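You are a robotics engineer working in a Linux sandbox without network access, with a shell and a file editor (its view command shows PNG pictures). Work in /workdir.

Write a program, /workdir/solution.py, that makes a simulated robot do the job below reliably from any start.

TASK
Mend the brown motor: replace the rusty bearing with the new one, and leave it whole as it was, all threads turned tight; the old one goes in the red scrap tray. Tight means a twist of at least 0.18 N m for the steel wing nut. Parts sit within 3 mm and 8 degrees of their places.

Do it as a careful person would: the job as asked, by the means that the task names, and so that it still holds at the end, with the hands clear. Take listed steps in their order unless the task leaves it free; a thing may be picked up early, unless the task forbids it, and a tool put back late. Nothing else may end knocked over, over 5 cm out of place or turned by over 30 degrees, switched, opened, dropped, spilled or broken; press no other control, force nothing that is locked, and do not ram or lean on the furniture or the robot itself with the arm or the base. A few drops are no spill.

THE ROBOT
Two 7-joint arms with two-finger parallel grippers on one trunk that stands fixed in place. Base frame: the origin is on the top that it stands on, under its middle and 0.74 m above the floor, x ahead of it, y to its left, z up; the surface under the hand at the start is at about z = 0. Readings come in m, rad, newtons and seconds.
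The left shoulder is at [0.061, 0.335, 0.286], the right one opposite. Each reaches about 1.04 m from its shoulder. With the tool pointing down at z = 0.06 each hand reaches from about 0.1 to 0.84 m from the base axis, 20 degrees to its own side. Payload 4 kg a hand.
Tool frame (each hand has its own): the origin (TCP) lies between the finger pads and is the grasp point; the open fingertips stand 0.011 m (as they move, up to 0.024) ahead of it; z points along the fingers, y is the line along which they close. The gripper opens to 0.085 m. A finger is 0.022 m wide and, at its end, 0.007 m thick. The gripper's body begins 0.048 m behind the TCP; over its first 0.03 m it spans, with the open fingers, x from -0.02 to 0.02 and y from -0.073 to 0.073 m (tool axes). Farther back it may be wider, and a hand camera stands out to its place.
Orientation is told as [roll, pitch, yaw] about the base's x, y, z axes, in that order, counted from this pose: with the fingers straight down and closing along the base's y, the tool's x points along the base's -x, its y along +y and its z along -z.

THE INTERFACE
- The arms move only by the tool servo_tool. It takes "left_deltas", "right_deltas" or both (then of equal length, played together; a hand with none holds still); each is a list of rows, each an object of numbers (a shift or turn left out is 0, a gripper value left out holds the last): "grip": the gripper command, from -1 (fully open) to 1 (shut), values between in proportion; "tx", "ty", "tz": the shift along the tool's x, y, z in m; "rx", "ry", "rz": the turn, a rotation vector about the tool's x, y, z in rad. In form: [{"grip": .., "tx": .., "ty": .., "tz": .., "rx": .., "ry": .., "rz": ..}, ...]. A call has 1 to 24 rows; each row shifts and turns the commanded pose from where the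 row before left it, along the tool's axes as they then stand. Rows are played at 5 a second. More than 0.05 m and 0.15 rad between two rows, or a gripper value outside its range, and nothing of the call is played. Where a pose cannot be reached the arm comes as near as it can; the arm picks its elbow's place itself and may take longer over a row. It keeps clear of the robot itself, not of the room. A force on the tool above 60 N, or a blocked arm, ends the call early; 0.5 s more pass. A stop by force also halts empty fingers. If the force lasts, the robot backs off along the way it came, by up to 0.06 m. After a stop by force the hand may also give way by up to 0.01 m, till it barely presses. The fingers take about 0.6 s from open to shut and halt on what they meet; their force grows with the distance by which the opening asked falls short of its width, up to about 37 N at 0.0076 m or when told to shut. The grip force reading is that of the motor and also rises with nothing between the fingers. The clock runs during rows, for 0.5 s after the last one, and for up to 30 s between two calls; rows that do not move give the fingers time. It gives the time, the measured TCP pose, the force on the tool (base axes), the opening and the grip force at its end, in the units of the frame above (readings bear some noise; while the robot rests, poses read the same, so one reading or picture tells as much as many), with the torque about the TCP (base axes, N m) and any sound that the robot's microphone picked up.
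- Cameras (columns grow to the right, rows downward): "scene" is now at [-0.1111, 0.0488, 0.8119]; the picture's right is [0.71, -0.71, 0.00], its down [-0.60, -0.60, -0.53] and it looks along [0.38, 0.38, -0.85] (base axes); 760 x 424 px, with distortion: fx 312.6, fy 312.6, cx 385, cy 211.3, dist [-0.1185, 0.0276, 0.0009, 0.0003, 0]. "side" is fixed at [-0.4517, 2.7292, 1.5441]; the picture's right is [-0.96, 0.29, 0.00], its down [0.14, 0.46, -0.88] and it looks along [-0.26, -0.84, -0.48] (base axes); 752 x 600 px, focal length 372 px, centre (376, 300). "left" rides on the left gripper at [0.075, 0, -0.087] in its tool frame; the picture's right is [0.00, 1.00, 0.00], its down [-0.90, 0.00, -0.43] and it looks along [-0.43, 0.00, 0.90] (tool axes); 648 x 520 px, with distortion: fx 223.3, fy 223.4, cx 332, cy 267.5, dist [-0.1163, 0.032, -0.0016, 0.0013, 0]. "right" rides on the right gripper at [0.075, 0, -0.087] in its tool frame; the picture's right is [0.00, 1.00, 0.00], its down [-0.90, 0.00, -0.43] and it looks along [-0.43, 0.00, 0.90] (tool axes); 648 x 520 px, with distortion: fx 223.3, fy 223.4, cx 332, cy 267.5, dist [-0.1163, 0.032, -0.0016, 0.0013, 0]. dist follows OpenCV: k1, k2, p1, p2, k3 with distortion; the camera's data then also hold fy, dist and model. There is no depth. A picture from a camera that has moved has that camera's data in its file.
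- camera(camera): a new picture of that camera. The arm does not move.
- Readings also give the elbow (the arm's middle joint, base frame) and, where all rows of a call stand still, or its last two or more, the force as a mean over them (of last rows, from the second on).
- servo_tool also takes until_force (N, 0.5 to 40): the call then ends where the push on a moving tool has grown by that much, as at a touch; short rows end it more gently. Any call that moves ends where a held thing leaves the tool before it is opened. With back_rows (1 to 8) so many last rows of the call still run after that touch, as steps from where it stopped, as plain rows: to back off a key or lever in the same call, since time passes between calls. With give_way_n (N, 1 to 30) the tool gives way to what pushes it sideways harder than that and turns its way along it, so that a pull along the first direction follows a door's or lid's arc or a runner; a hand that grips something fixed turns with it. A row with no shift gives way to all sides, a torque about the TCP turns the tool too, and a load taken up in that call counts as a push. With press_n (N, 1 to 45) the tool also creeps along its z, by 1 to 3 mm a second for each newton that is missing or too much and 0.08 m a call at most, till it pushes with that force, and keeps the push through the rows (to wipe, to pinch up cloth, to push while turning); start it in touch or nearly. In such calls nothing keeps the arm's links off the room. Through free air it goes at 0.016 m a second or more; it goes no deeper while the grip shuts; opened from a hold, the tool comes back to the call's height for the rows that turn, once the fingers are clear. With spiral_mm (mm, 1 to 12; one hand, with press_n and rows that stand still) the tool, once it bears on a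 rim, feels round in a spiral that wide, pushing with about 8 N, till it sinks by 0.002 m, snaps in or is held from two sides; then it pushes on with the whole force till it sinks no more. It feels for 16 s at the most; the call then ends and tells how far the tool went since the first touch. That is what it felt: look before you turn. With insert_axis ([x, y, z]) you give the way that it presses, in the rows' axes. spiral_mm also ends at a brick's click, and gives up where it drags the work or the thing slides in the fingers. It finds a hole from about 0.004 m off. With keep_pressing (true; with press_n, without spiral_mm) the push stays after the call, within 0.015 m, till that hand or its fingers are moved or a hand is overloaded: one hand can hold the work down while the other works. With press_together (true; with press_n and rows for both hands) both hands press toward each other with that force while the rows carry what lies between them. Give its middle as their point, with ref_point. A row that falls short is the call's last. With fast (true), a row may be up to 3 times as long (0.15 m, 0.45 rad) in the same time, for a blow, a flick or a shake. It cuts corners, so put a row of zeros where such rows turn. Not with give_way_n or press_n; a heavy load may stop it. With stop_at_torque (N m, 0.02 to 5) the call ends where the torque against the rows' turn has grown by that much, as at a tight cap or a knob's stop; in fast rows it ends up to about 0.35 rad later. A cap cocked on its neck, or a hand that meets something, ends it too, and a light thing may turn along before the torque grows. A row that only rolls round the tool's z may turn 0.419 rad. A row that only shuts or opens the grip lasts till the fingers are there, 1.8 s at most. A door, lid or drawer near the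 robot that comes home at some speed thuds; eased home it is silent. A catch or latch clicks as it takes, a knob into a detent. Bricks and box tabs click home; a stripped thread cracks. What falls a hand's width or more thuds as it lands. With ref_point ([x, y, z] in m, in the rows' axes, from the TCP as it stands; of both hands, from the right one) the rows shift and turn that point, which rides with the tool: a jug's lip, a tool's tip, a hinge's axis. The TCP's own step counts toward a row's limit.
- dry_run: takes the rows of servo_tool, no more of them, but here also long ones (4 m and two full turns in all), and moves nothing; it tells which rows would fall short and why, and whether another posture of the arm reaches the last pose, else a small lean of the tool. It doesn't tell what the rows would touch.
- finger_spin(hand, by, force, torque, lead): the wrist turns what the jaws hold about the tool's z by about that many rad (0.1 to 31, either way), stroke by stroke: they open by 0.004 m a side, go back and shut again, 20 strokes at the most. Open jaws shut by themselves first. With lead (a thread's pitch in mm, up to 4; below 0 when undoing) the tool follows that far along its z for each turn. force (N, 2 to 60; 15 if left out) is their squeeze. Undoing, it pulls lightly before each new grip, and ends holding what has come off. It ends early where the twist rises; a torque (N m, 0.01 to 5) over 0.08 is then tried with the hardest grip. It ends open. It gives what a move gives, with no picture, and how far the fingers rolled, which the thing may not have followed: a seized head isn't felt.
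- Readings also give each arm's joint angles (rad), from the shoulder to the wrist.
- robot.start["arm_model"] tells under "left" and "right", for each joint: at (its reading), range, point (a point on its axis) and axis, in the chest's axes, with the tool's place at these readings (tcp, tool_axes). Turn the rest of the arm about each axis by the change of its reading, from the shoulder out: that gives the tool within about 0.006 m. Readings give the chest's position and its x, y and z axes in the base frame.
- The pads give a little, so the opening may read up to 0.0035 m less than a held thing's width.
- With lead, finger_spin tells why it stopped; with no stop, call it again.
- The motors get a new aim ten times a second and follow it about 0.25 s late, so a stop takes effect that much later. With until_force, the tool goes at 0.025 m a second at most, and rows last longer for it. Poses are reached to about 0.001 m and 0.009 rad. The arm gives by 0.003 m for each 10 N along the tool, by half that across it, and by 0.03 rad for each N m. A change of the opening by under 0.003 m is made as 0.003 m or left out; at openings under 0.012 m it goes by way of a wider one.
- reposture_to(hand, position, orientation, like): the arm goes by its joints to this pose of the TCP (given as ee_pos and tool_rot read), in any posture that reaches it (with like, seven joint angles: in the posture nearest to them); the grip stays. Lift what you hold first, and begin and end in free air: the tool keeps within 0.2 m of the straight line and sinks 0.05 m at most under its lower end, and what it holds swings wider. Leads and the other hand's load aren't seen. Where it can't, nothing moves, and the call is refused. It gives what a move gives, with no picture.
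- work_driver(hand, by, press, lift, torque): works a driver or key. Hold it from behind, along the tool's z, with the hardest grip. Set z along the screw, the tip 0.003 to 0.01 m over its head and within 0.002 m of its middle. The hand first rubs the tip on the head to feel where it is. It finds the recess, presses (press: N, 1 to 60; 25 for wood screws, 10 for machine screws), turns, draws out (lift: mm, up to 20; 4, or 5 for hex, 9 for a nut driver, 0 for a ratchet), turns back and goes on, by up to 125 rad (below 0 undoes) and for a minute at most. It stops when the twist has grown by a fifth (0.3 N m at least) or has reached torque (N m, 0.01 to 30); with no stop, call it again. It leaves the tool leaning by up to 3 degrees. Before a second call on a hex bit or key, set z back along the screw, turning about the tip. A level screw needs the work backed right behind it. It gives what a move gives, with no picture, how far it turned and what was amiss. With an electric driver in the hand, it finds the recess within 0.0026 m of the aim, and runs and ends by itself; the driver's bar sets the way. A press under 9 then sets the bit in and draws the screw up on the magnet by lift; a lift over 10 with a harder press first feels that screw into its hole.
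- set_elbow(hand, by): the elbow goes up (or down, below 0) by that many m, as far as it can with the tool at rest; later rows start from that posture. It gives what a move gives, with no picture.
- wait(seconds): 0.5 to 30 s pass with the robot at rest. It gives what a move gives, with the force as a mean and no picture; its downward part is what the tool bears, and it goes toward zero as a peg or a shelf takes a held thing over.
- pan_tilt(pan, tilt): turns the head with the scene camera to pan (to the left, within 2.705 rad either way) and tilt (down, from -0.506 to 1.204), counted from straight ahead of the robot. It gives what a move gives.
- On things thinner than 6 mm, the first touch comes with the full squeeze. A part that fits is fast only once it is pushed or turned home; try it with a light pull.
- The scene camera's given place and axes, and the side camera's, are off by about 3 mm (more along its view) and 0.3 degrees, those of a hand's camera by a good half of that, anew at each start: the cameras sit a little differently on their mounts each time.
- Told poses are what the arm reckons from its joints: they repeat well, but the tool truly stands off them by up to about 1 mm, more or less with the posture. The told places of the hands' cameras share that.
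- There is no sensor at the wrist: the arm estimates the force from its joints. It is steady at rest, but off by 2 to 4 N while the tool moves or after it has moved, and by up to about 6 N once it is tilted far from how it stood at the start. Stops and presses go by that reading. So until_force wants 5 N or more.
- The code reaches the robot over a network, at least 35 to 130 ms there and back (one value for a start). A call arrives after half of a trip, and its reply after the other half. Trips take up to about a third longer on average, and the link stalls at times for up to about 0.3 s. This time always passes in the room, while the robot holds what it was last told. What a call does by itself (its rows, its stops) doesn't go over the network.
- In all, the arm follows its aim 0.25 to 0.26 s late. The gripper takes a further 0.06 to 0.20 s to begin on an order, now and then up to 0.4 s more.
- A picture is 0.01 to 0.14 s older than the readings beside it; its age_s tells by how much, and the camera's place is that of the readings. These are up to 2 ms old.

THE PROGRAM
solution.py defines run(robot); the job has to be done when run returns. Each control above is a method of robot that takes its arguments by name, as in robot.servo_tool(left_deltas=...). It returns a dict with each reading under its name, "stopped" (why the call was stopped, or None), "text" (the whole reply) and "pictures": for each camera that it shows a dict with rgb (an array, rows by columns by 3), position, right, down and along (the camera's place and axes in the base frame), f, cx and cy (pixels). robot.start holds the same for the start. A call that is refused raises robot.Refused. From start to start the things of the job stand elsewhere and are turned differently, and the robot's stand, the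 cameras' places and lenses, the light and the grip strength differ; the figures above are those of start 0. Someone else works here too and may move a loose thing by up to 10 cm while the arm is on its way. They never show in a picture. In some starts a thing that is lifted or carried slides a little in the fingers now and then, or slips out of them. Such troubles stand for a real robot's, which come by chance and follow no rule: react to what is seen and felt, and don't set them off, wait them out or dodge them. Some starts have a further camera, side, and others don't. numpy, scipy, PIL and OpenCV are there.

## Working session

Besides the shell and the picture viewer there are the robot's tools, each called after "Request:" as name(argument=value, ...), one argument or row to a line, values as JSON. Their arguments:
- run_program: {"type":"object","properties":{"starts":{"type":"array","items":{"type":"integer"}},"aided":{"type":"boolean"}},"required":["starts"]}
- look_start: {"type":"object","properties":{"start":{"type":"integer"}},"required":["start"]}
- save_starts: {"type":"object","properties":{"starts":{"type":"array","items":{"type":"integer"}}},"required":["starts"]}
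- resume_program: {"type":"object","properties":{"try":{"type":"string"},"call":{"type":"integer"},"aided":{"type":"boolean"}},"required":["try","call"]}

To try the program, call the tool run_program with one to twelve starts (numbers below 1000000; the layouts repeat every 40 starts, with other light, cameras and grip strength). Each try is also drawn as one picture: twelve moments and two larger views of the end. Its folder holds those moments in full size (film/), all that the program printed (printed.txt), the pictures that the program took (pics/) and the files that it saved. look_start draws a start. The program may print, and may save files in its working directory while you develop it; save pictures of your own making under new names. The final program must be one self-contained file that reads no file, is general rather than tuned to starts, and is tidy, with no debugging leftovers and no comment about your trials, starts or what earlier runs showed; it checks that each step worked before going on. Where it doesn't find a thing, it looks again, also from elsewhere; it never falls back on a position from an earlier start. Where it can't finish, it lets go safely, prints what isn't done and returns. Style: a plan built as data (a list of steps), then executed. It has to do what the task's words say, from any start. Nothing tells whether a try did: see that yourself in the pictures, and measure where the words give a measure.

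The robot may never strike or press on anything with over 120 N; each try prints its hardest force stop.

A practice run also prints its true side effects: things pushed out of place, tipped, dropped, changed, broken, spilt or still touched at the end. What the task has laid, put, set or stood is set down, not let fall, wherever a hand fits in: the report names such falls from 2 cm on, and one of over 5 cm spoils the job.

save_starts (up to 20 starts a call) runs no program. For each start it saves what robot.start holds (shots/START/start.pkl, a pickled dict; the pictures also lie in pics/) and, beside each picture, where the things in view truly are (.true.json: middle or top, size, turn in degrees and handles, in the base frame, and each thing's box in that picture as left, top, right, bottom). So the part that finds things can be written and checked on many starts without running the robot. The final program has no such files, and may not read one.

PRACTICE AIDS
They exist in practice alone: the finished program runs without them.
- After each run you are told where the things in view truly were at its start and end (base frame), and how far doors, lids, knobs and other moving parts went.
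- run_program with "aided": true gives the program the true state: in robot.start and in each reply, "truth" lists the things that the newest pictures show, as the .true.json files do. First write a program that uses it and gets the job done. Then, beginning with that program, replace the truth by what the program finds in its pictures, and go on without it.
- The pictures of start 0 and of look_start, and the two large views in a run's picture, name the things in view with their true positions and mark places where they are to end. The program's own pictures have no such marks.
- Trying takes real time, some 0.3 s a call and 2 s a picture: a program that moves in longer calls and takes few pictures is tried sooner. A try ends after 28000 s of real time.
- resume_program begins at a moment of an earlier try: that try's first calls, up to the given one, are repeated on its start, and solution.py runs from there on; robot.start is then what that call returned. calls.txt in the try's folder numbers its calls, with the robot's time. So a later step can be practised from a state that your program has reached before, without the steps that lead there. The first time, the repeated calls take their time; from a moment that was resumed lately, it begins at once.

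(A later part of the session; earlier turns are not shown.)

```bash
cd /workdir && cat src/a_vision.py
```

```text
"""Mend the brown motor: swap its rusty bearing for the new one and close it up tight.

The left arm does the work, guided by its hand camera and by touch.
Lengths are in metres, angles in radians, places in the base frame.
"""
from collections import namedtuple
from dataclasses import dataclass
from itertools import product

import cv2
import numpy as np
from scipy.ndimage import gaussian_filter
from scipy.optimize import least_squares
from scipy.spatial.transform import Rotation

UP = np.array([0.0, 0.0, 1.0])
THIRD = 2 * np.pi / 3

# ------------------------------------------------------------------ geometry


def polar(radius, angle):
    angle = np.asarray(angle, float)
    return radius * np.stack([np.cos(angle), np.sin(angle), 0 * angle], -1)


def at_height(point, z):
    return np.array([point[0], point[1], z])


def apart(a, b):
    """Distance seen from above."""
    return np.linalg.norm(np.asarray(a)[..., :2] - np.asarray(b)[..., :2], axis=-1)


def way(start, end):
    """The level direction from start to end."""
    return at_height(end - start, 0) / apart(start, end)


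def angle_of(direction):
    return np.arctan2(direction[1], direction[0])


def nearest_alike(angle, near, period):
    return angle + period * np.round((near - angle) / period)


def tilt_of(axis):
    return np.arccos(np.clip(axis[2], -1, 1))


def plane_axes(axis):
    first = np.cross([0.0, 1.0, 0.0], axis)
    first /= np.linalg.norm(first)
    return first, np.cross(axis, first)


def plane_grid(centre, axis, count, step):
    first, second = plane_axes(axis)
    line = np.arange(-count, count + 1) * step
    return centre + line[None, :, None] * first + line[:, None, None] * second


def leaning(tilt, heading):
    """The rotation that tips an upright thing toward heading and lays its x axis across that way."""
    return Rotation.from_euler("xz", [tilt, heading + np.pi / 2])


def rounds(*circles):
    """Points on circles, each a radius and a height, about the z axis."""
    return np.vstack([polar(radius, np.arange(24) * np.pi / 12) + height * UP for radius, height in circles])


TILTED_AXES = [UP] + [np.cos(tilt) * UP + polar(np.sin(tilt), side)
                      for tilt in (0.25, 0.5) for side in np.arange(8) * np.pi / 4]

# ------------------------------------------------------------------ what the things are like

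BOARD_TOP = 0.009
BOARD_MIDDLE = np.array([0.0, -0.015])      # along and across the board, from the motor's axis
BOARD_HALF = np.array([0.35, 0.17])
BOARD_COLOUR = np.array([180.0, 148.0, 95.0])
TRAY_SIDE, TRAY_FLOOR, TRAY_RIM = 0.11, 0.013, 0.031
MOTOR_RADIUS, SHAFT_TOP = 0.096, 0.13
STUD_CIRCLE, STUD_TOP = 0.0864, 0.0648
THREAD_PITCH, THREAD_LENGTH = 0.001, 0.006
WING = np.array([(radius, side, height) for side in (-1.5, 1.5) for radius, height in (
    (6, 2.5), (10, 4), (13, 8), (14.5, 13), (14.3, 17), (12, 18), (8.8, 14), (6, 8))]) / 1000

# A round thing is found by the mean of a picture feature over rings about its axis (bands),
# and measured by the circles at which a feature rises or falls outward (edges).
Band = namedtuple("Band", "feature inner outer weight")
Edge = namedtuple("Edge", "feature radius height rise")
Pose = namedtuple("Pose", "foot axis score heading", defaults=[0.0])
# A thing that can lie on its side is also found by its shape: the convex solids that make it up,
# the feature in which it stands out, and the tilts at which it can rest.
# Its waist is the height over the foot, and the width, at which it is then taken.
Shape = namedtuple("Shape", "solids feature tilts waist width")


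@dataclass(frozen=True)
class Kind:
    radius: float
    outline: tuple          # radii and heights of cylinders that hold it
    face: float             # height over the foot of the plane in which the bands lie
    bands: tuple = ()
    edges: tuple = ()
    shape: Shape = None
    seat: float = 0.0       # height of the foot in the whole motor
    entry: float = 0.0      # height of the foot at which it meets its shaft or stud
    hang: float = 0.0       # how far under the TCP the foot is held
    width: float = 0.0      # between the pads
    gap: float = 0.0        # opening with which the fingers pass it
    squeeze: float = 0.0    # opening asked for to hold it


MOTOR = Kind(
    radius=MOTOR_RADIUS, outline=((MOTOR_RADIUS, STUD_TOP), (0.008, SHAFT_TOP)), face=0.0, seat=0.0484,
    bands=(Band("light", 0.057, 0.065, 1), Band("light", 0.068, 0.080, -1)),
    edges=(Edge("blue", 0.0660, 0.0, -1), Edge("blue", 0.0559, 0.0, 1)))
COVER = Kind(
    radius=MOTOR_RADIUS, outline=((MOTOR_RADIUS, 0.018), (0.048, 0.036), (0.025, 0.048)),
    face=0.0171, seat=0.048, entry=0.086,
    hang=0.052, width=0.045, gap=0.07,
    bands=(Band("green", 0.0485, 0.052, 1), Band("green", 0.036, 0.046, -0.5),
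           Band("green", 0.055, 0.090, -0.8), Band("green", 0.099, 0.106, 0.3)),
    edges=(Edge("gold", 0.0479, 0.0173, 1), Edge("gold", 0.0525, 0.0170, -1),
           Edge("gold", 0.0958, 0.0029, 1)))
CANOPY = Kind(
    radius=0.0275, outline=((0.0275, 0.024),), face=0.024, seat=0.096, entry=SHAFT_TOP,
    hang=0.032, width=0.053, gap=0.075, squeeze=0.045,
    bands=(Band("light", 0.025, 0.027, 1), Band("light", 0.029, 0.034, -0.7),
           Band("light", 0.018, 0.023, -0.3)),
    edges=(Edge("blue", 0.02726, 0.0242, -1), Edge("blue", 0.02474, 0.0242, 1)),
    shape=Shape([rounds((0.0175, 0), (0.0275, 0.024))], "pale", (0, 1.18, np.pi), 0.022, 0.053))
NEW_BEARING = Kind(
    radius=0.0175, outline=((0.0175, 0.011),), face=0.011, seat=0.068, entry=SHAFT_TOP,
    hang=0.025, width=0.034, gap=0.05,
    bands=(Band("light", 0.0080, 0.0102, 0.5), Band("light", 0.0113, 0.0136, -1),
           Band("light", 0.0147, 0.0168, 0.5),
           Band("grey", 0.008, 0.017, 0.5), Band("grey", 0.020, 0.025, -0.5)),
    edges=(Edge("blue", 0.01408, 0.0109, 1), Edge("blue", 0.01075, 0.0109, -1)),
    shape=Shape([rounds((0.0175, 0), (0.0175, 0.011))], "pale", (0, np.pi / 2), 0.0055, 0.034))
RUSTY_BEARING = Kind(
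    radius=0.0175, outline=((0.0175, 0.011),), face=0.011, seat=0.068, entry=SHAFT_TOP,
    hang=0.024, width=0.034, gap=0.05,
    bands=(Band("rust", 0.011, 0.0175, 1), Band("rust", 0.0175, 0.022, -1)),
    shape=NEW_BEARING.shape._replace(feature="rust"))
NUT = Kind(
    radius=0.0145, outline=((0.0145, 0.018),), face=0.008, seat=0.051, entry=STUD_TOP,
    hang=0.027, width=0.0125, gap=0.024,
    shape=Shape([rounds((0.00635, 0), (0.00635, 0.008)), WING, WING * [-1, 1, 1]],
                "pale", (0, 2.06), 0.014, 0.029))
HUB_BANDS = (Band("grey", 0.0035, 0.0066, 1), Band("grey", 0.0066, 0.010, -1))
STUD_BANDS = (Band("grey", 0.0, 0.0028, 1), Band("grey", 0.0028, 0.0055, -1))
HOLE_BANDS = (Band("green", 0.0, 0.0032, 1), Band("green", 0.0036, 0.0065, -1))
CLEAR_BANDS, CLEAR_SHAPE = 0.2, 0.5         # scores from which a thing counts as seen

# ------------------------------------------------------------------ pictures


class View:
    """A picture of the hand camera, with its colours balanced and its mount error taken out."""

    FINGER_SLOPE = 0.085    # the fingers stand in the picture below this ray

    def __init__(self, picture, mount, gains):
        self.rgb = (picture["rgb"] * gains).astype(np.float32)
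        self.told_place = np.array(picture["position"], float)
        self.told_axes = Rotation.from_matrix(
            np.column_stack([picture["right"], picture["down"], picture["along"]])).as_matrix()
        self.focal = np.array([picture["f"], picture.get("fy", picture["f"])])
        self.middle = np.array([picture["cx"], picture["cy"]])
        self.lens = picture.get("dist", np.zeros(5))
        self.shows_hand = False
        self.remount(mount)
        red, green, blue = np.log(cv2.GaussianBlur(self.rgb, (0, 0), 0.5) + 8).transpose(2, 0, 1)
        self.features = {
            "rgb": self.rgb,
            "blue": self.rgb[..., 2].copy(),
            "gold": self.rgb[..., 1] - 0.9 * self.rgb[..., 2],
            "light": blue.copy(),
            "grey": blue - red,
            "pale": np.clip((0.41 - np.hypot(red - green, green - blue)) / 0.2, 0, 1),
            "red": red - green,
            "yellow": green - blue,
            "green": 2 * green - red - blue,
            "rust": np.clip(np.minimum(red - green - 0.3, green - blue - 0.2), 0, 0.3) / 0.5,
        }

    def remount(self, mount):
        self.place = self.told_place + self.told_axes @ mount[:3]
        self.axes = self.told_axes @ Rotation.from_rotvec(mount[3:]).as_matrix()

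    def rays(self, points):
        local = (points - self.place) @ self.axes
        return np.clip(local / np.maximum(local[..., 2:], 1e-3), -4, 4)

    def pixels(self, points):
        x, y, _ = np.moveaxis(self.rays(points), -1, 0)
        k1, k2, p1, p2, k3 = self.lens
        r2 = x * x + y * y
        radial = 1 + r2 * (k1 + r2 * (k2 + r2 * k3))
        bent = np.stack([x * radial + 2 * p1 * x * y + p2 * (r2 + 2 * x * x),
                         y * radial + 2 * p2 * x * y + p1 * (r2 + 2 * y * y)], -1)
        return (bent * self.focal + self.middle).astype(np.float32)

    def sees(self, points):
        pixels = self.pixels(points)
        inside = np.all((pixels > 2) & (pixels < np.array(self.rgb.shape[1::-1]) - 3), -1)
        return inside & (self.shows_hand | (self.rays(points)[..., 1] < self.FINGER_SLOPE))

    def sample(self, feature, points):
        return cv2.remap(self.features[feature], self.pixels(points), None, cv2.INTER_CUBIC)

    def pixel_size(self, point):
        return np.linalg.norm(point - self.place) / self.focal[0]

    def band_scores(self, bands, centre, axis, span, step):
        """The points of a plane about centre, and how well the bands fit about each."""
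        pad = int(max(band.outer for band in bands) / step) + 2
        points = plane_grid(centre, axis, int(span / step) + pad, step)
        seen = self.sees(points).astype(np.float32)
        radius = np.hypot(*np.mgrid[-pad:pad + 1, -pad:pad + 1]) * step
        samples = {name: self.sample(name, points) * seen for name in {b.feature for b in bands}}
        scores, shown = 0, True
        for band in bands:
            ring = (np.clip((radius - band.inner) / step + 0.5, 0, 1)
                    * np.clip((band.outer - radius) / step + 0.5, 0, 1))
            ring /= ring.sum()
            share = cv2.filter2D(seen, -1, ring)
            mean = cv2.filter2D(samples[band.feature], -1, ring) / np.maximum(share, 0.01)
            scores, shown = scores + band.weight * mean, shown & (share > 0.6)
        return points[pad:-pad, pad:-pad], (scores * shown)[pad:-pad, pad:-pad]

    def shadow(self, solids, centre, count, step):
        """What solids hide of a level grid about centre."""
        mask = np.zeros((2 * count + 1, 2 * count + 1), np.uint8)
        for solid in solids:
            ways = solid - self.place
            hits = self.place + ways * (centre[2] - self.place[2]) / ways[:, 2:]
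            corners = np.round(16 * ((hits - centre)[:, :2] / step + count)).astype(np.int32)
            cv2.fillConvexPoly(mask, cv2.convexHull(corners), 1, shift=4)
        return mask

    def trace(self, edge, foot, axis, reach, count):
        """The rays to an edge, looked for within reach of where it should be."""
        centre = foot + edge.height * axis
        step = self.pixel_size(centre) / 3
        radii = edge.radius + np.arange(-reach - 6 * step, reach + 6 * step, step)
        spokes = polar(1, np.arange(3 * count) * THIRD / count)[:, :2] @ np.array(plane_axes(axis))
        profiles = self.sample(edge.feature, centre + spokes[:, None] * radii[:, None])
        profiles = gaussian_filter(profiles, (1.2, 2), mode=("wrap", "nearest"))[::3]
        slopes, radii = edge.rise * np.gradient(profiles, axis=1)[:, 5:-5], radii[5:-5]
        best = np.clip(slopes.argmax(1), 1, len(radii) - 2)
        before, peak, after = (slopes[np.arange(count), best + k] for k in (-1, 0, 1))
        shift = 0.5 * (before - after) / np.minimum(before - 2 * peak + after, -1e-9)
        points = centre + spokes[::3] * (radii[best] + step * np.clip(shift, -1, 1))[:, None]
        sharp = (peak >= np.maximum(before, after)) & (peak > 0.25 * np.percentile(peak, 75))
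        return self.rays(points[sharp & (peak > 0) & self.sees(points)])

    def misses(self, rays, edge, foot, axis):
        """By how many pixels the rays miss the edge."""
        centre = foot + edge.height * axis
        ways = rays @ self.axes.T
        hits = self.place + ways * (((centre - self.place) @ axis) / (ways @ axis))[:, None]
        return (np.linalg.norm(hits - centre, axis=1) - edge.radius) / self.pixel_size(centre)


def best_match(views, bands, face, near, span, step, heights=None, axes=(UP,), allowed=None):
    """The pose about near at which the bands fit all views best."""
    best = Pose(np.array(near, float), UP, -np.inf)
    for height in [near[2]] if heights is None else heights:
        for axis in axes:
            centre = at_height(near, height + face)
            maps = [view.band_scores(bands, centre, axis, span, step) for view in views]
            feet, scores = maps[0][0] - face * axis, np.mean([m[1] for m in maps], 0)
            if allowed is not None:
                scores = np.where(allowed(feet), scores, -np.inf)
            index = np.unravel_index(scores.argmax(), scores.shape)
            if scores[index] > best.score:
                best = Pose(feet[index], axis, float(scores[index]))
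    return best


def match_shape(view, kind, near, span, step, stances):
    """The best of some tilts and headings for a thing that rests at near's height, and its place."""
    shape, best = kind.shape, Pose(near, UP, -np.inf)
    centre = near + kind.face * UP
    count, pad = int(span / step), int((1.3 * kind.radius + 0.004) / step)
    points = plane_grid(centre, UP, count + pad, step)
    sample = np.where(view.sees(points), view.sample(shape.feature, points), np.float32(0.5))
    brim = cv2.getStructuringElement(cv2.MORPH_ELLIPSE, (2 * int(0.003 / step) + 1,) * 2)
    for tilt, heading in stances:
        turn = leaning(tilt, heading)
        solids = [turn.apply(solid) for solid in shape.solids]
        corners = np.vstack(solids)
        foot = near - at_height(corners.mean(0), corners[:, 2].min())
        inside = view.shadow([solid + foot for solid in solids], centre, pad, step)
        around = cv2.dilate(inside, brim) - inside
        template = inside / inside.sum() - around / max(around.sum(), 1)
        scores = cv2.matchTemplate(sample, template.astype(np.float32), cv2.TM_CCORR)
        row, column = np.unravel_index(scores.argmax(), scores.shape)
        if scores[row, column] > best.score:
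            best = Pose(foot + step * np.array([column - count, row - count, 0]), turn.apply(UP),
                        float(scores[row, column]), heading)
    return best


def shape_middle(kind, pose):
    """The point under the middle of a thing, at the height on which it rests."""
    corners = pose.foot + leaning(tilt_of(pose.axis), pose.heading).apply(np.vstack(kind.shape.solids))
    return at_height(corners.mean(0), corners[:, 2].min())


def fit_shape(view, kind, near, span, tilts=None):
    """The pose of a thing that rests at near's height, in whichever way it can."""
    stances = product(tilts or kind.shape.tilts, np.arange(24) * np.pi / 12)
    rough = match_shape(view, kind, near, span, kind.radius / 20, stances)
    stances = product([tilt_of(rough.axis)], rough.heading + np.arange(-0.2, 0.21, 0.025))
    return match_shape(view, kind, shape_middle(kind, rough), 0.002, kind.radius / 70, stances)


def fit_edges(views, edges, pose, freedoms, count=90):
    """Refine a pose in its first freedoms of x, y, z and two tilts.

    The score is the share of the circles that was seen where the pose has them.
    """
    def posed(change):
        change = np.r_[change, np.zeros(6 - freedoms)]
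        return pose.foot + change[:3], Rotation.from_rotvec(30 * change[3:]).apply(pose.axis)

    def misses(change):
        foot, axis = posed(change)
        return np.concatenate([view.misses(rays, edge, foot, axis) for view, edge, rays in traces])

    change = np.zeros(freedoms)
    for reach in (0.002, 0.0013, 0.001):
        traces = [(view, edge, view.trace(edge, *posed(change), reach, count))
                  for view in views for edge in edges]
        if sum(len(rays) for _, _, rays in traces) < 20:
            return pose._replace(score=0.0)
        change = least_squares(misses, change, loss="cauchy", f_scale=0.4, x_scale=0.001).x
    return Pose(*posed(change), np.sum(np.abs(misses(change)) < 0.6) / (count * len(traces)))


def fit_mount(views, foot, mount):
    """The camera's mount error and the motor's place, from views of the closed motor."""
    traces = []
    for view in views:
        rough = best_match([view], COVER.bands, COVER.face, foot, 0.02, 0.001)
        own = fit_edges([view], COVER.edges, rough, 3)
        traces += [(view, edge, view.trace(edge, own.foot, UP, 0.001, 90)) for edge in COVER.edges]

    def misses(values):
        for view in views:
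            view.remount(values[:6])
        centre = at_height(values[6:], COVER.seat)
        return np.concatenate([view.misses(rays, edge, centre, UP) for view, edge, rays in traces]
                              + [values[:3] / 0.007, values[3:6] / 0.005])

    values = np.r_[mount, foot[:2]]
    for scale in (3.0, 0.5):
        values = least_squares(misses, values, loss="cauchy", f_scale=scale, x_scale=0.001).x
    return values[:6], at_height(values[6:], 0), np.median(np.abs(misses(values)))


def threefold_angle(view, bands, centre, axis=UP):
    """The angle of three like spots on the stud circle, and how clearly they show."""
    step = 0.0004
    _, scores = view.band_scores(bands, centre, axis, STUD_CIRCLE + 0.003, step)
    angles = np.arange(0, THIRD, 0.0005)
    spots = polar(STUD_CIRCLE / step, angles + THIRD * np.arange(3)[:, None])[..., :2]
    along = cv2.remap(scores, (spots + len(scores) // 2).astype(np.float32), None, cv2.INTER_CUBIC)
    total = np.clip(along, 0, None).sum(0)
    return angles[total.argmax()], total.max() - np.median(total)


def find_tray(view, near, span):
    """The middle of the red tray's floor, or None."""
    step = 0.002
    points = plane_grid(at_height(near, (TRAY_RIM + TRAY_FLOOR) / 2), UP, int(span / step), step)
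    red = (view.sample("red", points) > 0.62) & (view.sample("yellow", points) < 0.35)
    red = cv2.morphologyEx((red & view.sees(points)).astype(np.uint8), cv2.MORPH_OPEN, np.ones((3, 3)))
    outlines, _ = cv2.findContours(red, cv2.RETR_EXTERNAL, cv2.CHAIN_APPROX_NONE)
    for outline in sorted(outlines, key=cv2.contourArea, reverse=True):
        middle, sides, _ = cv2.minAreaRect(outline)
        if (np.all(np.abs(np.array(sides) * step - TRAY_SIDE) < 0.018)
                and cv2.contourArea(outline) > 0.7 * sides[0] * sides[1]):
            return at_height(points[0, 0] + np.r_[middle, 0] * step, TRAY_FLOOR)
    return None


class Board:
    """The board that carries the motor, and a map of where it is bare."""

    STEP = 0.002

    def __init__(self, motor, views):
        """Turn the board's outline about the motor till it fits the wood in the views."""
        self.motor = at_height(motor, BOARD_TOP)
        self.points = plane_grid(self.motor, UP, int(0.42 / self.STEP), self.STEP)
        self.bare = np.zeros(self.points.shape[:2], bool)
        points = self.points[::2, ::2]
        votes = 0
        for view in views:
            light = view.sample("light", points) > np.log(0.85 * BOARD_COLOUR[2])
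            votes += view.sees(points) * ((light & self.looks_bare(view, points)) - 0.5)
        fits = {}
        for self.angle in np.radians(np.arange(0, 360, 0.5)):
            fits[self.angle] = votes[self.inset(points) > 0].sum()
        self.angle = max(fits, key=fits.get)

    @staticmethod
    def looks_bare(view, points):
        red, yellow = -np.diff(np.log(BOARD_COLOUR + 8))
        return ((np.abs(gaussian_filter(view.sample("red", points), 1) - red) < 0.1)
                & (np.abs(gaussian_filter(view.sample("yellow", points), 1) - yellow) < 0.13))

    def point(self, along, across):
        return self.motor + polar(along, self.angle) + polar(across, self.angle + np.pi / 2)

    def inset(self, points):
        """How far inside the board's outline the points lie."""
        local = (points - self.motor) @ polar(1, [self.angle, self.angle + np.pi / 2]).T
        return np.min(BOARD_HALF - np.abs(local - BOARD_MIDDLE), -1)

    def update(self, view):
        below = apart(self.points, view.place) < 0.75 * (view.place[2] - BOARD_TOP)
        fresh = below & view.sees(self.points)
        self.bare[fresh] = self.looks_bare(view, self.points)[fresh]

    def room(self, discs, but=None):
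        """For each map point, the distance to the nearest disc or thing seen on the board."""
        free = self.bare | (self.inset(self.points) < 0.008)
        if but is not None:
            free |= apart(self.points, but[0]) < but[1]
        for centre, radius in discs:
            free &= apart(self.points, centre) > radius
        return cv2.distanceTransform(free.astype(np.uint8), cv2.DIST_L2, 5) * self.STEP

    def read(self, grid, points):
        cells = np.round((points - self.points[0, 0])[..., :2] / self.STEP).astype(int)
        cells = np.clip(cells, 0, len(grid) - 1)
        return grid[cells[..., 1], cells[..., 0]]


def find_motor(view, near, span):
    """The closed motor's place and the gains that balance the colours by the board round it."""
    rough = best_match([view], COVER.bands, COVER.face, at_height(near, COVER.seat), span, 0.002)
    pose = fit_edges([view], COVER.edges, rough, 3)
    if pose.score < 0.3 or abs(pose.foot[2] - COVER.seat) > 0.015:
        return None, None
    around = at_height(pose.foot, BOARD_TOP) + np.stack(
        [polar(radius, np.arange(0, 2 * np.pi, 0.05)) for radius in (0.125, 0.135, 0.145)])
    colour = np.median(view.sample("rgb", around)[view.sees(around)], 0)
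    return at_height(pose.foot, 0), BOARD_COLOUR / colour
```

```bash
cd /workdir && cat src/b_hand.py && cat src/z_dev.py && cat dev/chaos.py
```

```text
# ------------------------------------------------------------------ the arm


class Setback(Exception):
    """A step did not go as it should. It may be begun anew."""


class Hand:
    """The left hand, fingers down, and its camera."""

    FULL_OPENING = 0.085
    FINGER_TIP = 0.024                      # ahead of the TCP, at the most
    FINGER_WIDTH, FINGER_LINK = 0.022, 0.057
    CAMERA_OUT = 0.075                      # along the tool's x
    ROW_SHIFT, ROW_TURN, ROW_ROLL = 0.045, 0.14, 0.41
    WRIST_REACH = (0.262, 0.712)            # from the shoulder
    DOWN = np.diag([-1.0, 1.0, -1.0])
    ROW_KEYS = ("tx", "ty", "tz", "rx", "ry", "rz")
    # How finely the arm follows its aim: sideways, in height, in tilt and in yaw.
    GRAIN = ((slice(0, 2), 0.0008), (slice(2, 3), 0.0008), (slice(3, 5), 0.009), (slice(5, 6), 0.0065))

    def __init__(self, robot):
        self.robot, self.reading = robot, robot.start
        model = robot.start["arm_model"]["left"]
        self.shoulder = np.add(robot.start["chest position"], model["point"][1])
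        self.length = np.linalg.norm(np.subtract(model["point"][5], model["tcp"]))
        self.easy_yaw = self.reading["left_tool_rot"][2] + self.wrist
        self.mount, self.gains = np.zeros(6), np.ones(3)
        self.aim, self.aim_axes = self.place, self.axes

    @property
    def place(self):
        return np.array(self.reading["left_ee_pos"])

    @property
    def axes(self):
        return Rotation.from_euler("xyz", self.reading["left_tool_rot"]).as_matrix() @ self.DOWN

    @property
    def wrist(self):
        return self.reading["left_joint angles"][6]

    @property
    def yaw(self):
        return nearest_alike(self.reading["left_tool_rot"][2], self.easy_yaw - self.wrist, 2 * np.pi)

    @property
    def opening(self):
        return self.reading["left_opening"]

    @property
    def outline(self):
        """Radii about the tool's axis, and how far under the TCP the hand comes within each."""
        jaw = self.opening / 2
        return [(jaw + 0.016, self.FINGER_TIP), (jaw + 0.04, 0.0), (0.075, -0.045), (0.1, -0.065)]

    @property
    def twist(self):
        """The torque against a clockwise turn."""
        return self.reading["left_moment"][2]

    def back_for(self, yaw, lean):
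        """From the TCP to the wrist, with the tool leaning toward its camera by lean."""
        return self.length * (np.cos(lean) * UP - polar(np.sin(lean), yaw))

    def spare_reach(self, wrists):
        reach = np.linalg.norm(wrists - self.shoulder, axis=-1)
        return np.minimum(reach - self.WRIST_REACH[0], self.WRIST_REACH[1] - reach)

    def axes_for(self, place, yaw, lean=0.0):
        """The tool's axes, swung to or from the shoulder by the least with which the arm gets there."""
        angles = sorted(np.arange(-100, 101) * 0.005, key=abs)
        swings = Rotation.from_rotvec(np.outer(angles, np.cross(UP, way(self.shoulder, place))))
        reached = self.spare_reach(place + swings.apply(self.back_for(yaw, lean))) > 0
        return (swings[reached.argmax()] * Rotation.from_euler("yz", [-lean, yaw])).as_matrix() @ self.DOWN

    def tip_at(self, opening):
        """How far the fingertips stand ahead of the TCP."""
        return self.FINGER_TIP - self.FINGER_LINK + np.sqrt(self.FINGER_LINK ** 2 - (opening / 2 - 0.0055) ** 2)

    def rows_through(self, poses, step=ROW_SHIFT, turn_step=ROW_TURN):
        """Rows from the present aim through the given places and axes."""
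        place, axes, rows = self.aim, self.aim_axes, []
        for goal, goal_axes in poses:
            turn = Rotation.from_matrix(axes.T @ goal_axes).as_rotvec()
            count = 1 + int(max(np.linalg.norm(goal - place) / step, np.linalg.norm(turn) / turn_step))
            for _ in range(count):
                values = np.r_[axes.T @ (goal - place), turn] / count
                rows.append(dict(zip(self.ROW_KEYS, values.tolist())))
                axes = axes @ Rotation.from_rotvec(turn / count).as_matrix()
            place = goal
        return rows

    def reaches(self, poses):
        """Whether the arm can go through the poses without meeting its limits or the robot."""
        rows = self.rows_through(poses, np.inf, np.inf)
        return "would fall short:" not in self.robot.dry_run(left_deltas=rows)["text"]

    def roll_rows(self, turn, step=ROW_ROLL):
        """Rows that add this turn to the yaw."""
        count = 1 + int(abs(turn) / step)
        return [{"rz": float(-turn / count)}] * count

    def grip_row(self, opening):
        return {"grip": 1 - 2 * opening / self.FULL_OPENING}

    def follow(self, rows):
        """Carry the aim along rows just played; where the tool is further off than its grain, trust the tool."""
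        for row in rows:
            values = np.array([row.get(key, 0.0) for key in self.ROW_KEYS])
            self.aim = self.aim + self.aim_axes @ values[:3]
            self.aim_axes = self.aim_axes @ Rotation.from_rotvec(values[3:]).as_matrix()
        lead = np.r_[self.aim - self.place, Rotation.from_matrix(self.aim_axes @ self.axes.T).as_rotvec()]
        for group, grain in self.GRAIN:
            size = np.linalg.norm(lead[group])
            if size > grain:
                lead[group] *= 0.0 if size > 3 * grain else 0.5 * grain / size
        self.aim, self.aim_axes = self.place + lead[:3], Rotation.from_rotvec(lead[3:]).as_matrix() @ self.axes

    def play(self, rows, **options):
        """Play rows; tell whether they were stopped on the way."""
        for first in range(0, len(rows), 24):
            self.reading = self.robot.servo_tool(left_deltas=rows[first:first + 24], **options)
            self.follow(rows[first:first + 24])
            if self.reading["stopped"]:
                return True
        return False

    def go(self, rows):
        """Play rows that nothing should stop."""
        if self.play(rows):
            raise Setback(self.reading["stopped"])

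    def settle(self, place, axes):
        """Take out what is left of the way to a pose."""
        for _ in range(4):
            if np.allclose(self.aim, place, atol=1e-4) and np.allclose(self.aim_axes, axes, atol=1e-3):
                return
            self.go(self.rows_through([(place, axes)]) + [{}])
        if np.linalg.norm(place - self.place) > 0.003:
            raise Setback("the arm does not get to its place")

    def turn_to(self, yaw):
        self.go(self.roll_rows(yaw - self.yaw) + [{}])

    def rows_to_height(self, z, step):
        return self.rows_through([(at_height(self.aim, z), self.aim_axes)], step)

    def rise_to(self, z, step=ROW_SHIFT):
        if z > self.aim[2] + 0.001:
            self.go(self.rows_to_height(z, step))

    def feel_down(self, z, step, force=6):
        """Go straight down to z, or till something bears; tell whether it does."""
        return self.play(self.rows_to_height(z, step) + [{}], until_force=force)

    def feel_round(self):
        """Let a held part that bears on the shaft's end find its way onto it."""
        self.play([{}] * 6, press_n=8, spiral_mm=4)

    def grip(self, opening):
        self.go([self.grip_row(opening)])

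    def wait(self, seconds):
        self.reading = self.robot.wait(seconds=seconds)

    def view(self):
        self.wait(0.5)
        return View(self.robot.camera(camera="left")["pictures"]["left"], self.mount, self.gains)



# ================= dev logging (not part of the final program)
import builtins, pickle, time, traceback, os
_log = open('log.txt', 'w')
_state = {'n': 0, 'pic': 0, 'truth': {}, 'job': None}
def _f(x):
    if isinstance(x, Pose): return f'P({_f(x.foot)} t{np.degrees(tilt_of(x.axis * np.sign(x.axis[2]))):.1f}@{np.degrees(np.arctan2(x.axis[1], x.axis[0])):.0f} s{x.score:.2f} h{np.degrees(x.heading):.0f})'
    if isinstance(x, Part): return x.name
    if isinstance(x, Kind): return '.'
    if isinstance(x, View): return f'v{x.n}'
    if isinstance(x, np.ndarray) and x.shape == (3,): return '[' + ' '.join(f'{v*1e3:.1f}' for v in x) + ']'
    if isinstance(x, np.ndarray) and x.size > 6: return '.'
    if isinstance(x, (tuple, list)): return '(' + ' '.join(_f(v) for v in x) + ')' if len(x) < 7 and not (x and isinstance(x[0], (Band, Edge))) else '.'
    if isinstance(x, (float, np.floating)): return f'{x:.4f}'
    if callable(x): return '.'
    return str(x)
def log(*a): builtins.print(*a, file=_log, flush=True)
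def print(*a):
    log('!!', *a); builtins.print(*[str(x)[:110] for x in a])
class _Proxy:
    def __init__(s, r): s.r = r; s.start = r.start; s.Refused = r.Refused; s.note(r.start)
    def note(s, rep):
        out = []
        tcp = np.array(rep['left_ee_pos'])
        for i, t in enumerate(rep.get('truth') or []):
            if 'centre' not in t or 'tilt' not in t or 'board' in t['name'] or 'coil' in t['name'] or 'shirt' in t['name']: continue
            c = np.array(t['centre']); key = t['name']
            L = _state['truth'].setdefault(key, [])
            if key == 'steel wing nut' and len(L) < 3 and all(np.linalg.norm(c - o[0]) > 0.03 for o in L) or not L:
                L.append([c, t['tilt'], c - tcp, t['yaw']]); continue
            o = min(L, key=lambda o: min(np.linalg.norm(c - o[0]), np.linalg.norm(c - tcp - o[2]) + 0.001))
            moved = np.abs(c - o[0]).max() > 0.0011 or abs(t['tilt'] - o[1]) > 1.5
            relm = np.abs(c - tcp - o[2]).max() > 0.0016 or abs(t['tilt'] - o[1]) > 1.5
            if moved and relm or ('motor' in key and 'cover' not in key and abs(t['yaw'] - o[3]) > 0.5):
                out.append(f"{key.split()[0][:3]+key.split()[-1][:3]}{_f(c)}t{t['tilt']}y{t['yaw']:.0f} rel{_f(c - tcp)}")
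            if moved or abs(t['yaw'] - o[3]) > 0.5: o[0], o[1], o[3] = c, t['tilt'], t['yaw']
            o[2] = c - tcp
        return ' T:' + ' '.join(out) if out else ''
    def __getattr__(s, name):
        def call(**kw):
            t0 = time.time()
            rep = _state['chaos'](s.r, name, kw) if 'chaos' in _state else getattr(s.r, name)(**kw)
            _state['n'] += 1
            if name == 'dry_run':
                log(f"  #{_state['n']} DRY {rep['text'][:150]!r}"); return rep
            if name == 'camera':
                _state['pic'] += 1
                h = _state['job'].hand
                rep = {**h.reading, **rep}
                pic = dict(rep['pictures'][kw['camera']], tcp=rep['left_ee_pos'], rot=rep['left_tool_rot'], opening=rep['left_opening'], truth=rep.get('truth'), mount=h.mount, gains=h.gains)
                pic['png'] = cv2.imencode('.png', pic.pop('rgb'))[1]
                pickle.dump(pic, open(f"v{_state['pic']}.pkl", 'wb'))
                log(f"  #{_state['n']} PIC v{_state['pic']}" + s.note(rep))
                return rep
            if name == 'wait' and kw['seconds'] == 0.5:
                t = s.note(rep)
                if t: log(t)
                return rep
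            rows = kw.get('left_deltas', [])
            opt = ' '.join(f'{k[:6]}={v}' for k, v in kw.items() if k != 'left_deltas')
            extra = [x[:90] for x in rep['text'].split('\n') if x and not x.startswith(('left_', 'right_', 'chest', 'head', 'time', 'pictures', 'left joints allow', 'stopped', 'truth'))]
            st = rep['stopped'] or ''
            st = 'TOUCH' if 'changed by as much' in st else st[:90]
            r = rep['left_tool_rot']
            log(f"  #{_state['n']} {rep['time']:.0f}s {len(rows)}r {opt} {_f(np.array(rep['left_ee_pos']))} r{r[0]*1e3:.0f},{r[1]*1e3:.0f},{r[2]:.3f} F{rep['left_ft_force'][0]:.0f},{rep['left_ft_force'][1]:.0f},{rep['left_ft_force'][2]:.0f} M{rep['left_moment'][2]:.2f} o{rep['left_opening']*1e3:.1f} {st} {extra or ''}" + s.note(rep))
            return rep
        return call
def _wrap(owner, name, before=False):
    fn = owner[name] if isinstance(owner, dict) else getattr(owner, name)
    def w(*a, **k):
        args = ' '.join(_f(x) for x in a if not isinstance(x, (Job, Hand)))
        if before: log(f' >{name} {args}')
        r = fn(*a, **k)
        if not before: log(f' ={name} {args} -> {_f(r)}')
        return r
    if isinstance(owner, dict): owner[name] = w
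    else: setattr(owner, name, w)
_vi = View.__init__
def _vinit(s, *a): _vi(s, *a); s.n = _state['pic']
View.__init__ = _vinit
for _n in ('fit_edges', 'best_match', 'fit_mount', 'threefold_angle', 'fit_shape', 'find_tray'): _wrap(globals(), _n)
for _n in ('free_spot', 'grip_yaw', 'comes_free', 'hemmed_in'): _wrap(Job, _n)
for _n in ('close_on', 'lay_down', 'locate', 'hold_over_shaft', 'slide_home', 'recover', 'pull_tight', 'pinch', 'stand_up', 'draw_out'): _wrap(Job, _n, True)
_wrap(Hand, 'settle', True)
_ji = Job.__init__
def _jinit(s, robot): _ji(s, robot); _state['job'] = s
Job.__init__ = _jinit
_co = carry_out
def carry_out(robot, job, step):
    log(f"STEP {step.text} at call {_state['n']} cpu {time.process_time():.0f}")
    st = {k: v for k, v in job.__dict__.items() if k not in ('hand', 'board', 'parts', 'load', 'load_pose')}
    st.update(feet={n: p.foot for n, p in job.parts.items()}, mount=job.hand.mount, gains=job.hand.gains, easy=job.hand.easy_yaw, board=job.board and job.board.__dict__['angle'], call=_state['n'])
    pickle.dump(st, open(f'state{PLAN.index(step)}.pkl', 'wb'))
    return _co(robot, job, step)
_run = run
def run(robot):
    t0 = time.time()
    try: _run(_Proxy(robot))
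    except Exception:
        log(traceback.format_exc()); builtins.print(traceback.format_exc()[-500:])
    log('real', time.time() - t0)


# ---- dev: let carried parts fall at random moments, to exercise the recovery
_rng = np.random.default_rng(int.from_bytes(os.urandom(4), 'little'))
_c = {'load': None, 'left': None, 'count': 0, 'done': set()}
_P = {'cover': 0.6, 'canopy': 0.5, 'rusty': 0.6, 'new': 0.6, 'nut': 0.25}
def _chaos(r, name, kw):
    job = _state['job']; load = job and job.load
    if load is not _c['load']:
        _c['load'], _c['left'] = load, None
        if load:
            key = (load.name, job.on_motor(load.foot))
            p = [v for k, v in _P.items() if k in load.name][0]
            if key not in _c['done'] and _c['count'] < 4 and _rng.random() < p:
                _c['left'] = int(_rng.integers(3, 22) if key[1] else _rng.integers(3, 34))
            _c['done'].add(key)
    rows = kw.get('left_deltas')
    if name != 'servo_tool' or _c['left'] is None or len(kw) > 1 or any('grip' in x for x in rows):
        return getattr(r, name)(**kw)
    if _c['left'] >= len(rows):
        _c['left'] -= len(rows); return r.servo_tool(**kw)
    k = _c['left']; _c['left'] = None; _c['count'] += 1
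    new = [dict(x) for x in rows[:k + 3]]
    new[k].update(job.hand.grip_row(job.hand.opening + 0.006))
    r.servo_tool(left_deltas=new); _state['n'] += 1
    rep = dict(r.servo_tool(left_deltas=[job.hand.grip_row(load.kind.squeeze)]))
    rep['stopped'] = 'CHAOS: the held thing left the tool'
    log('CHAOS', load.name, 'row', k, _f(np.array(rep['left_ee_pos'])))
    return rep
_state['chaos'] = _chaos
```

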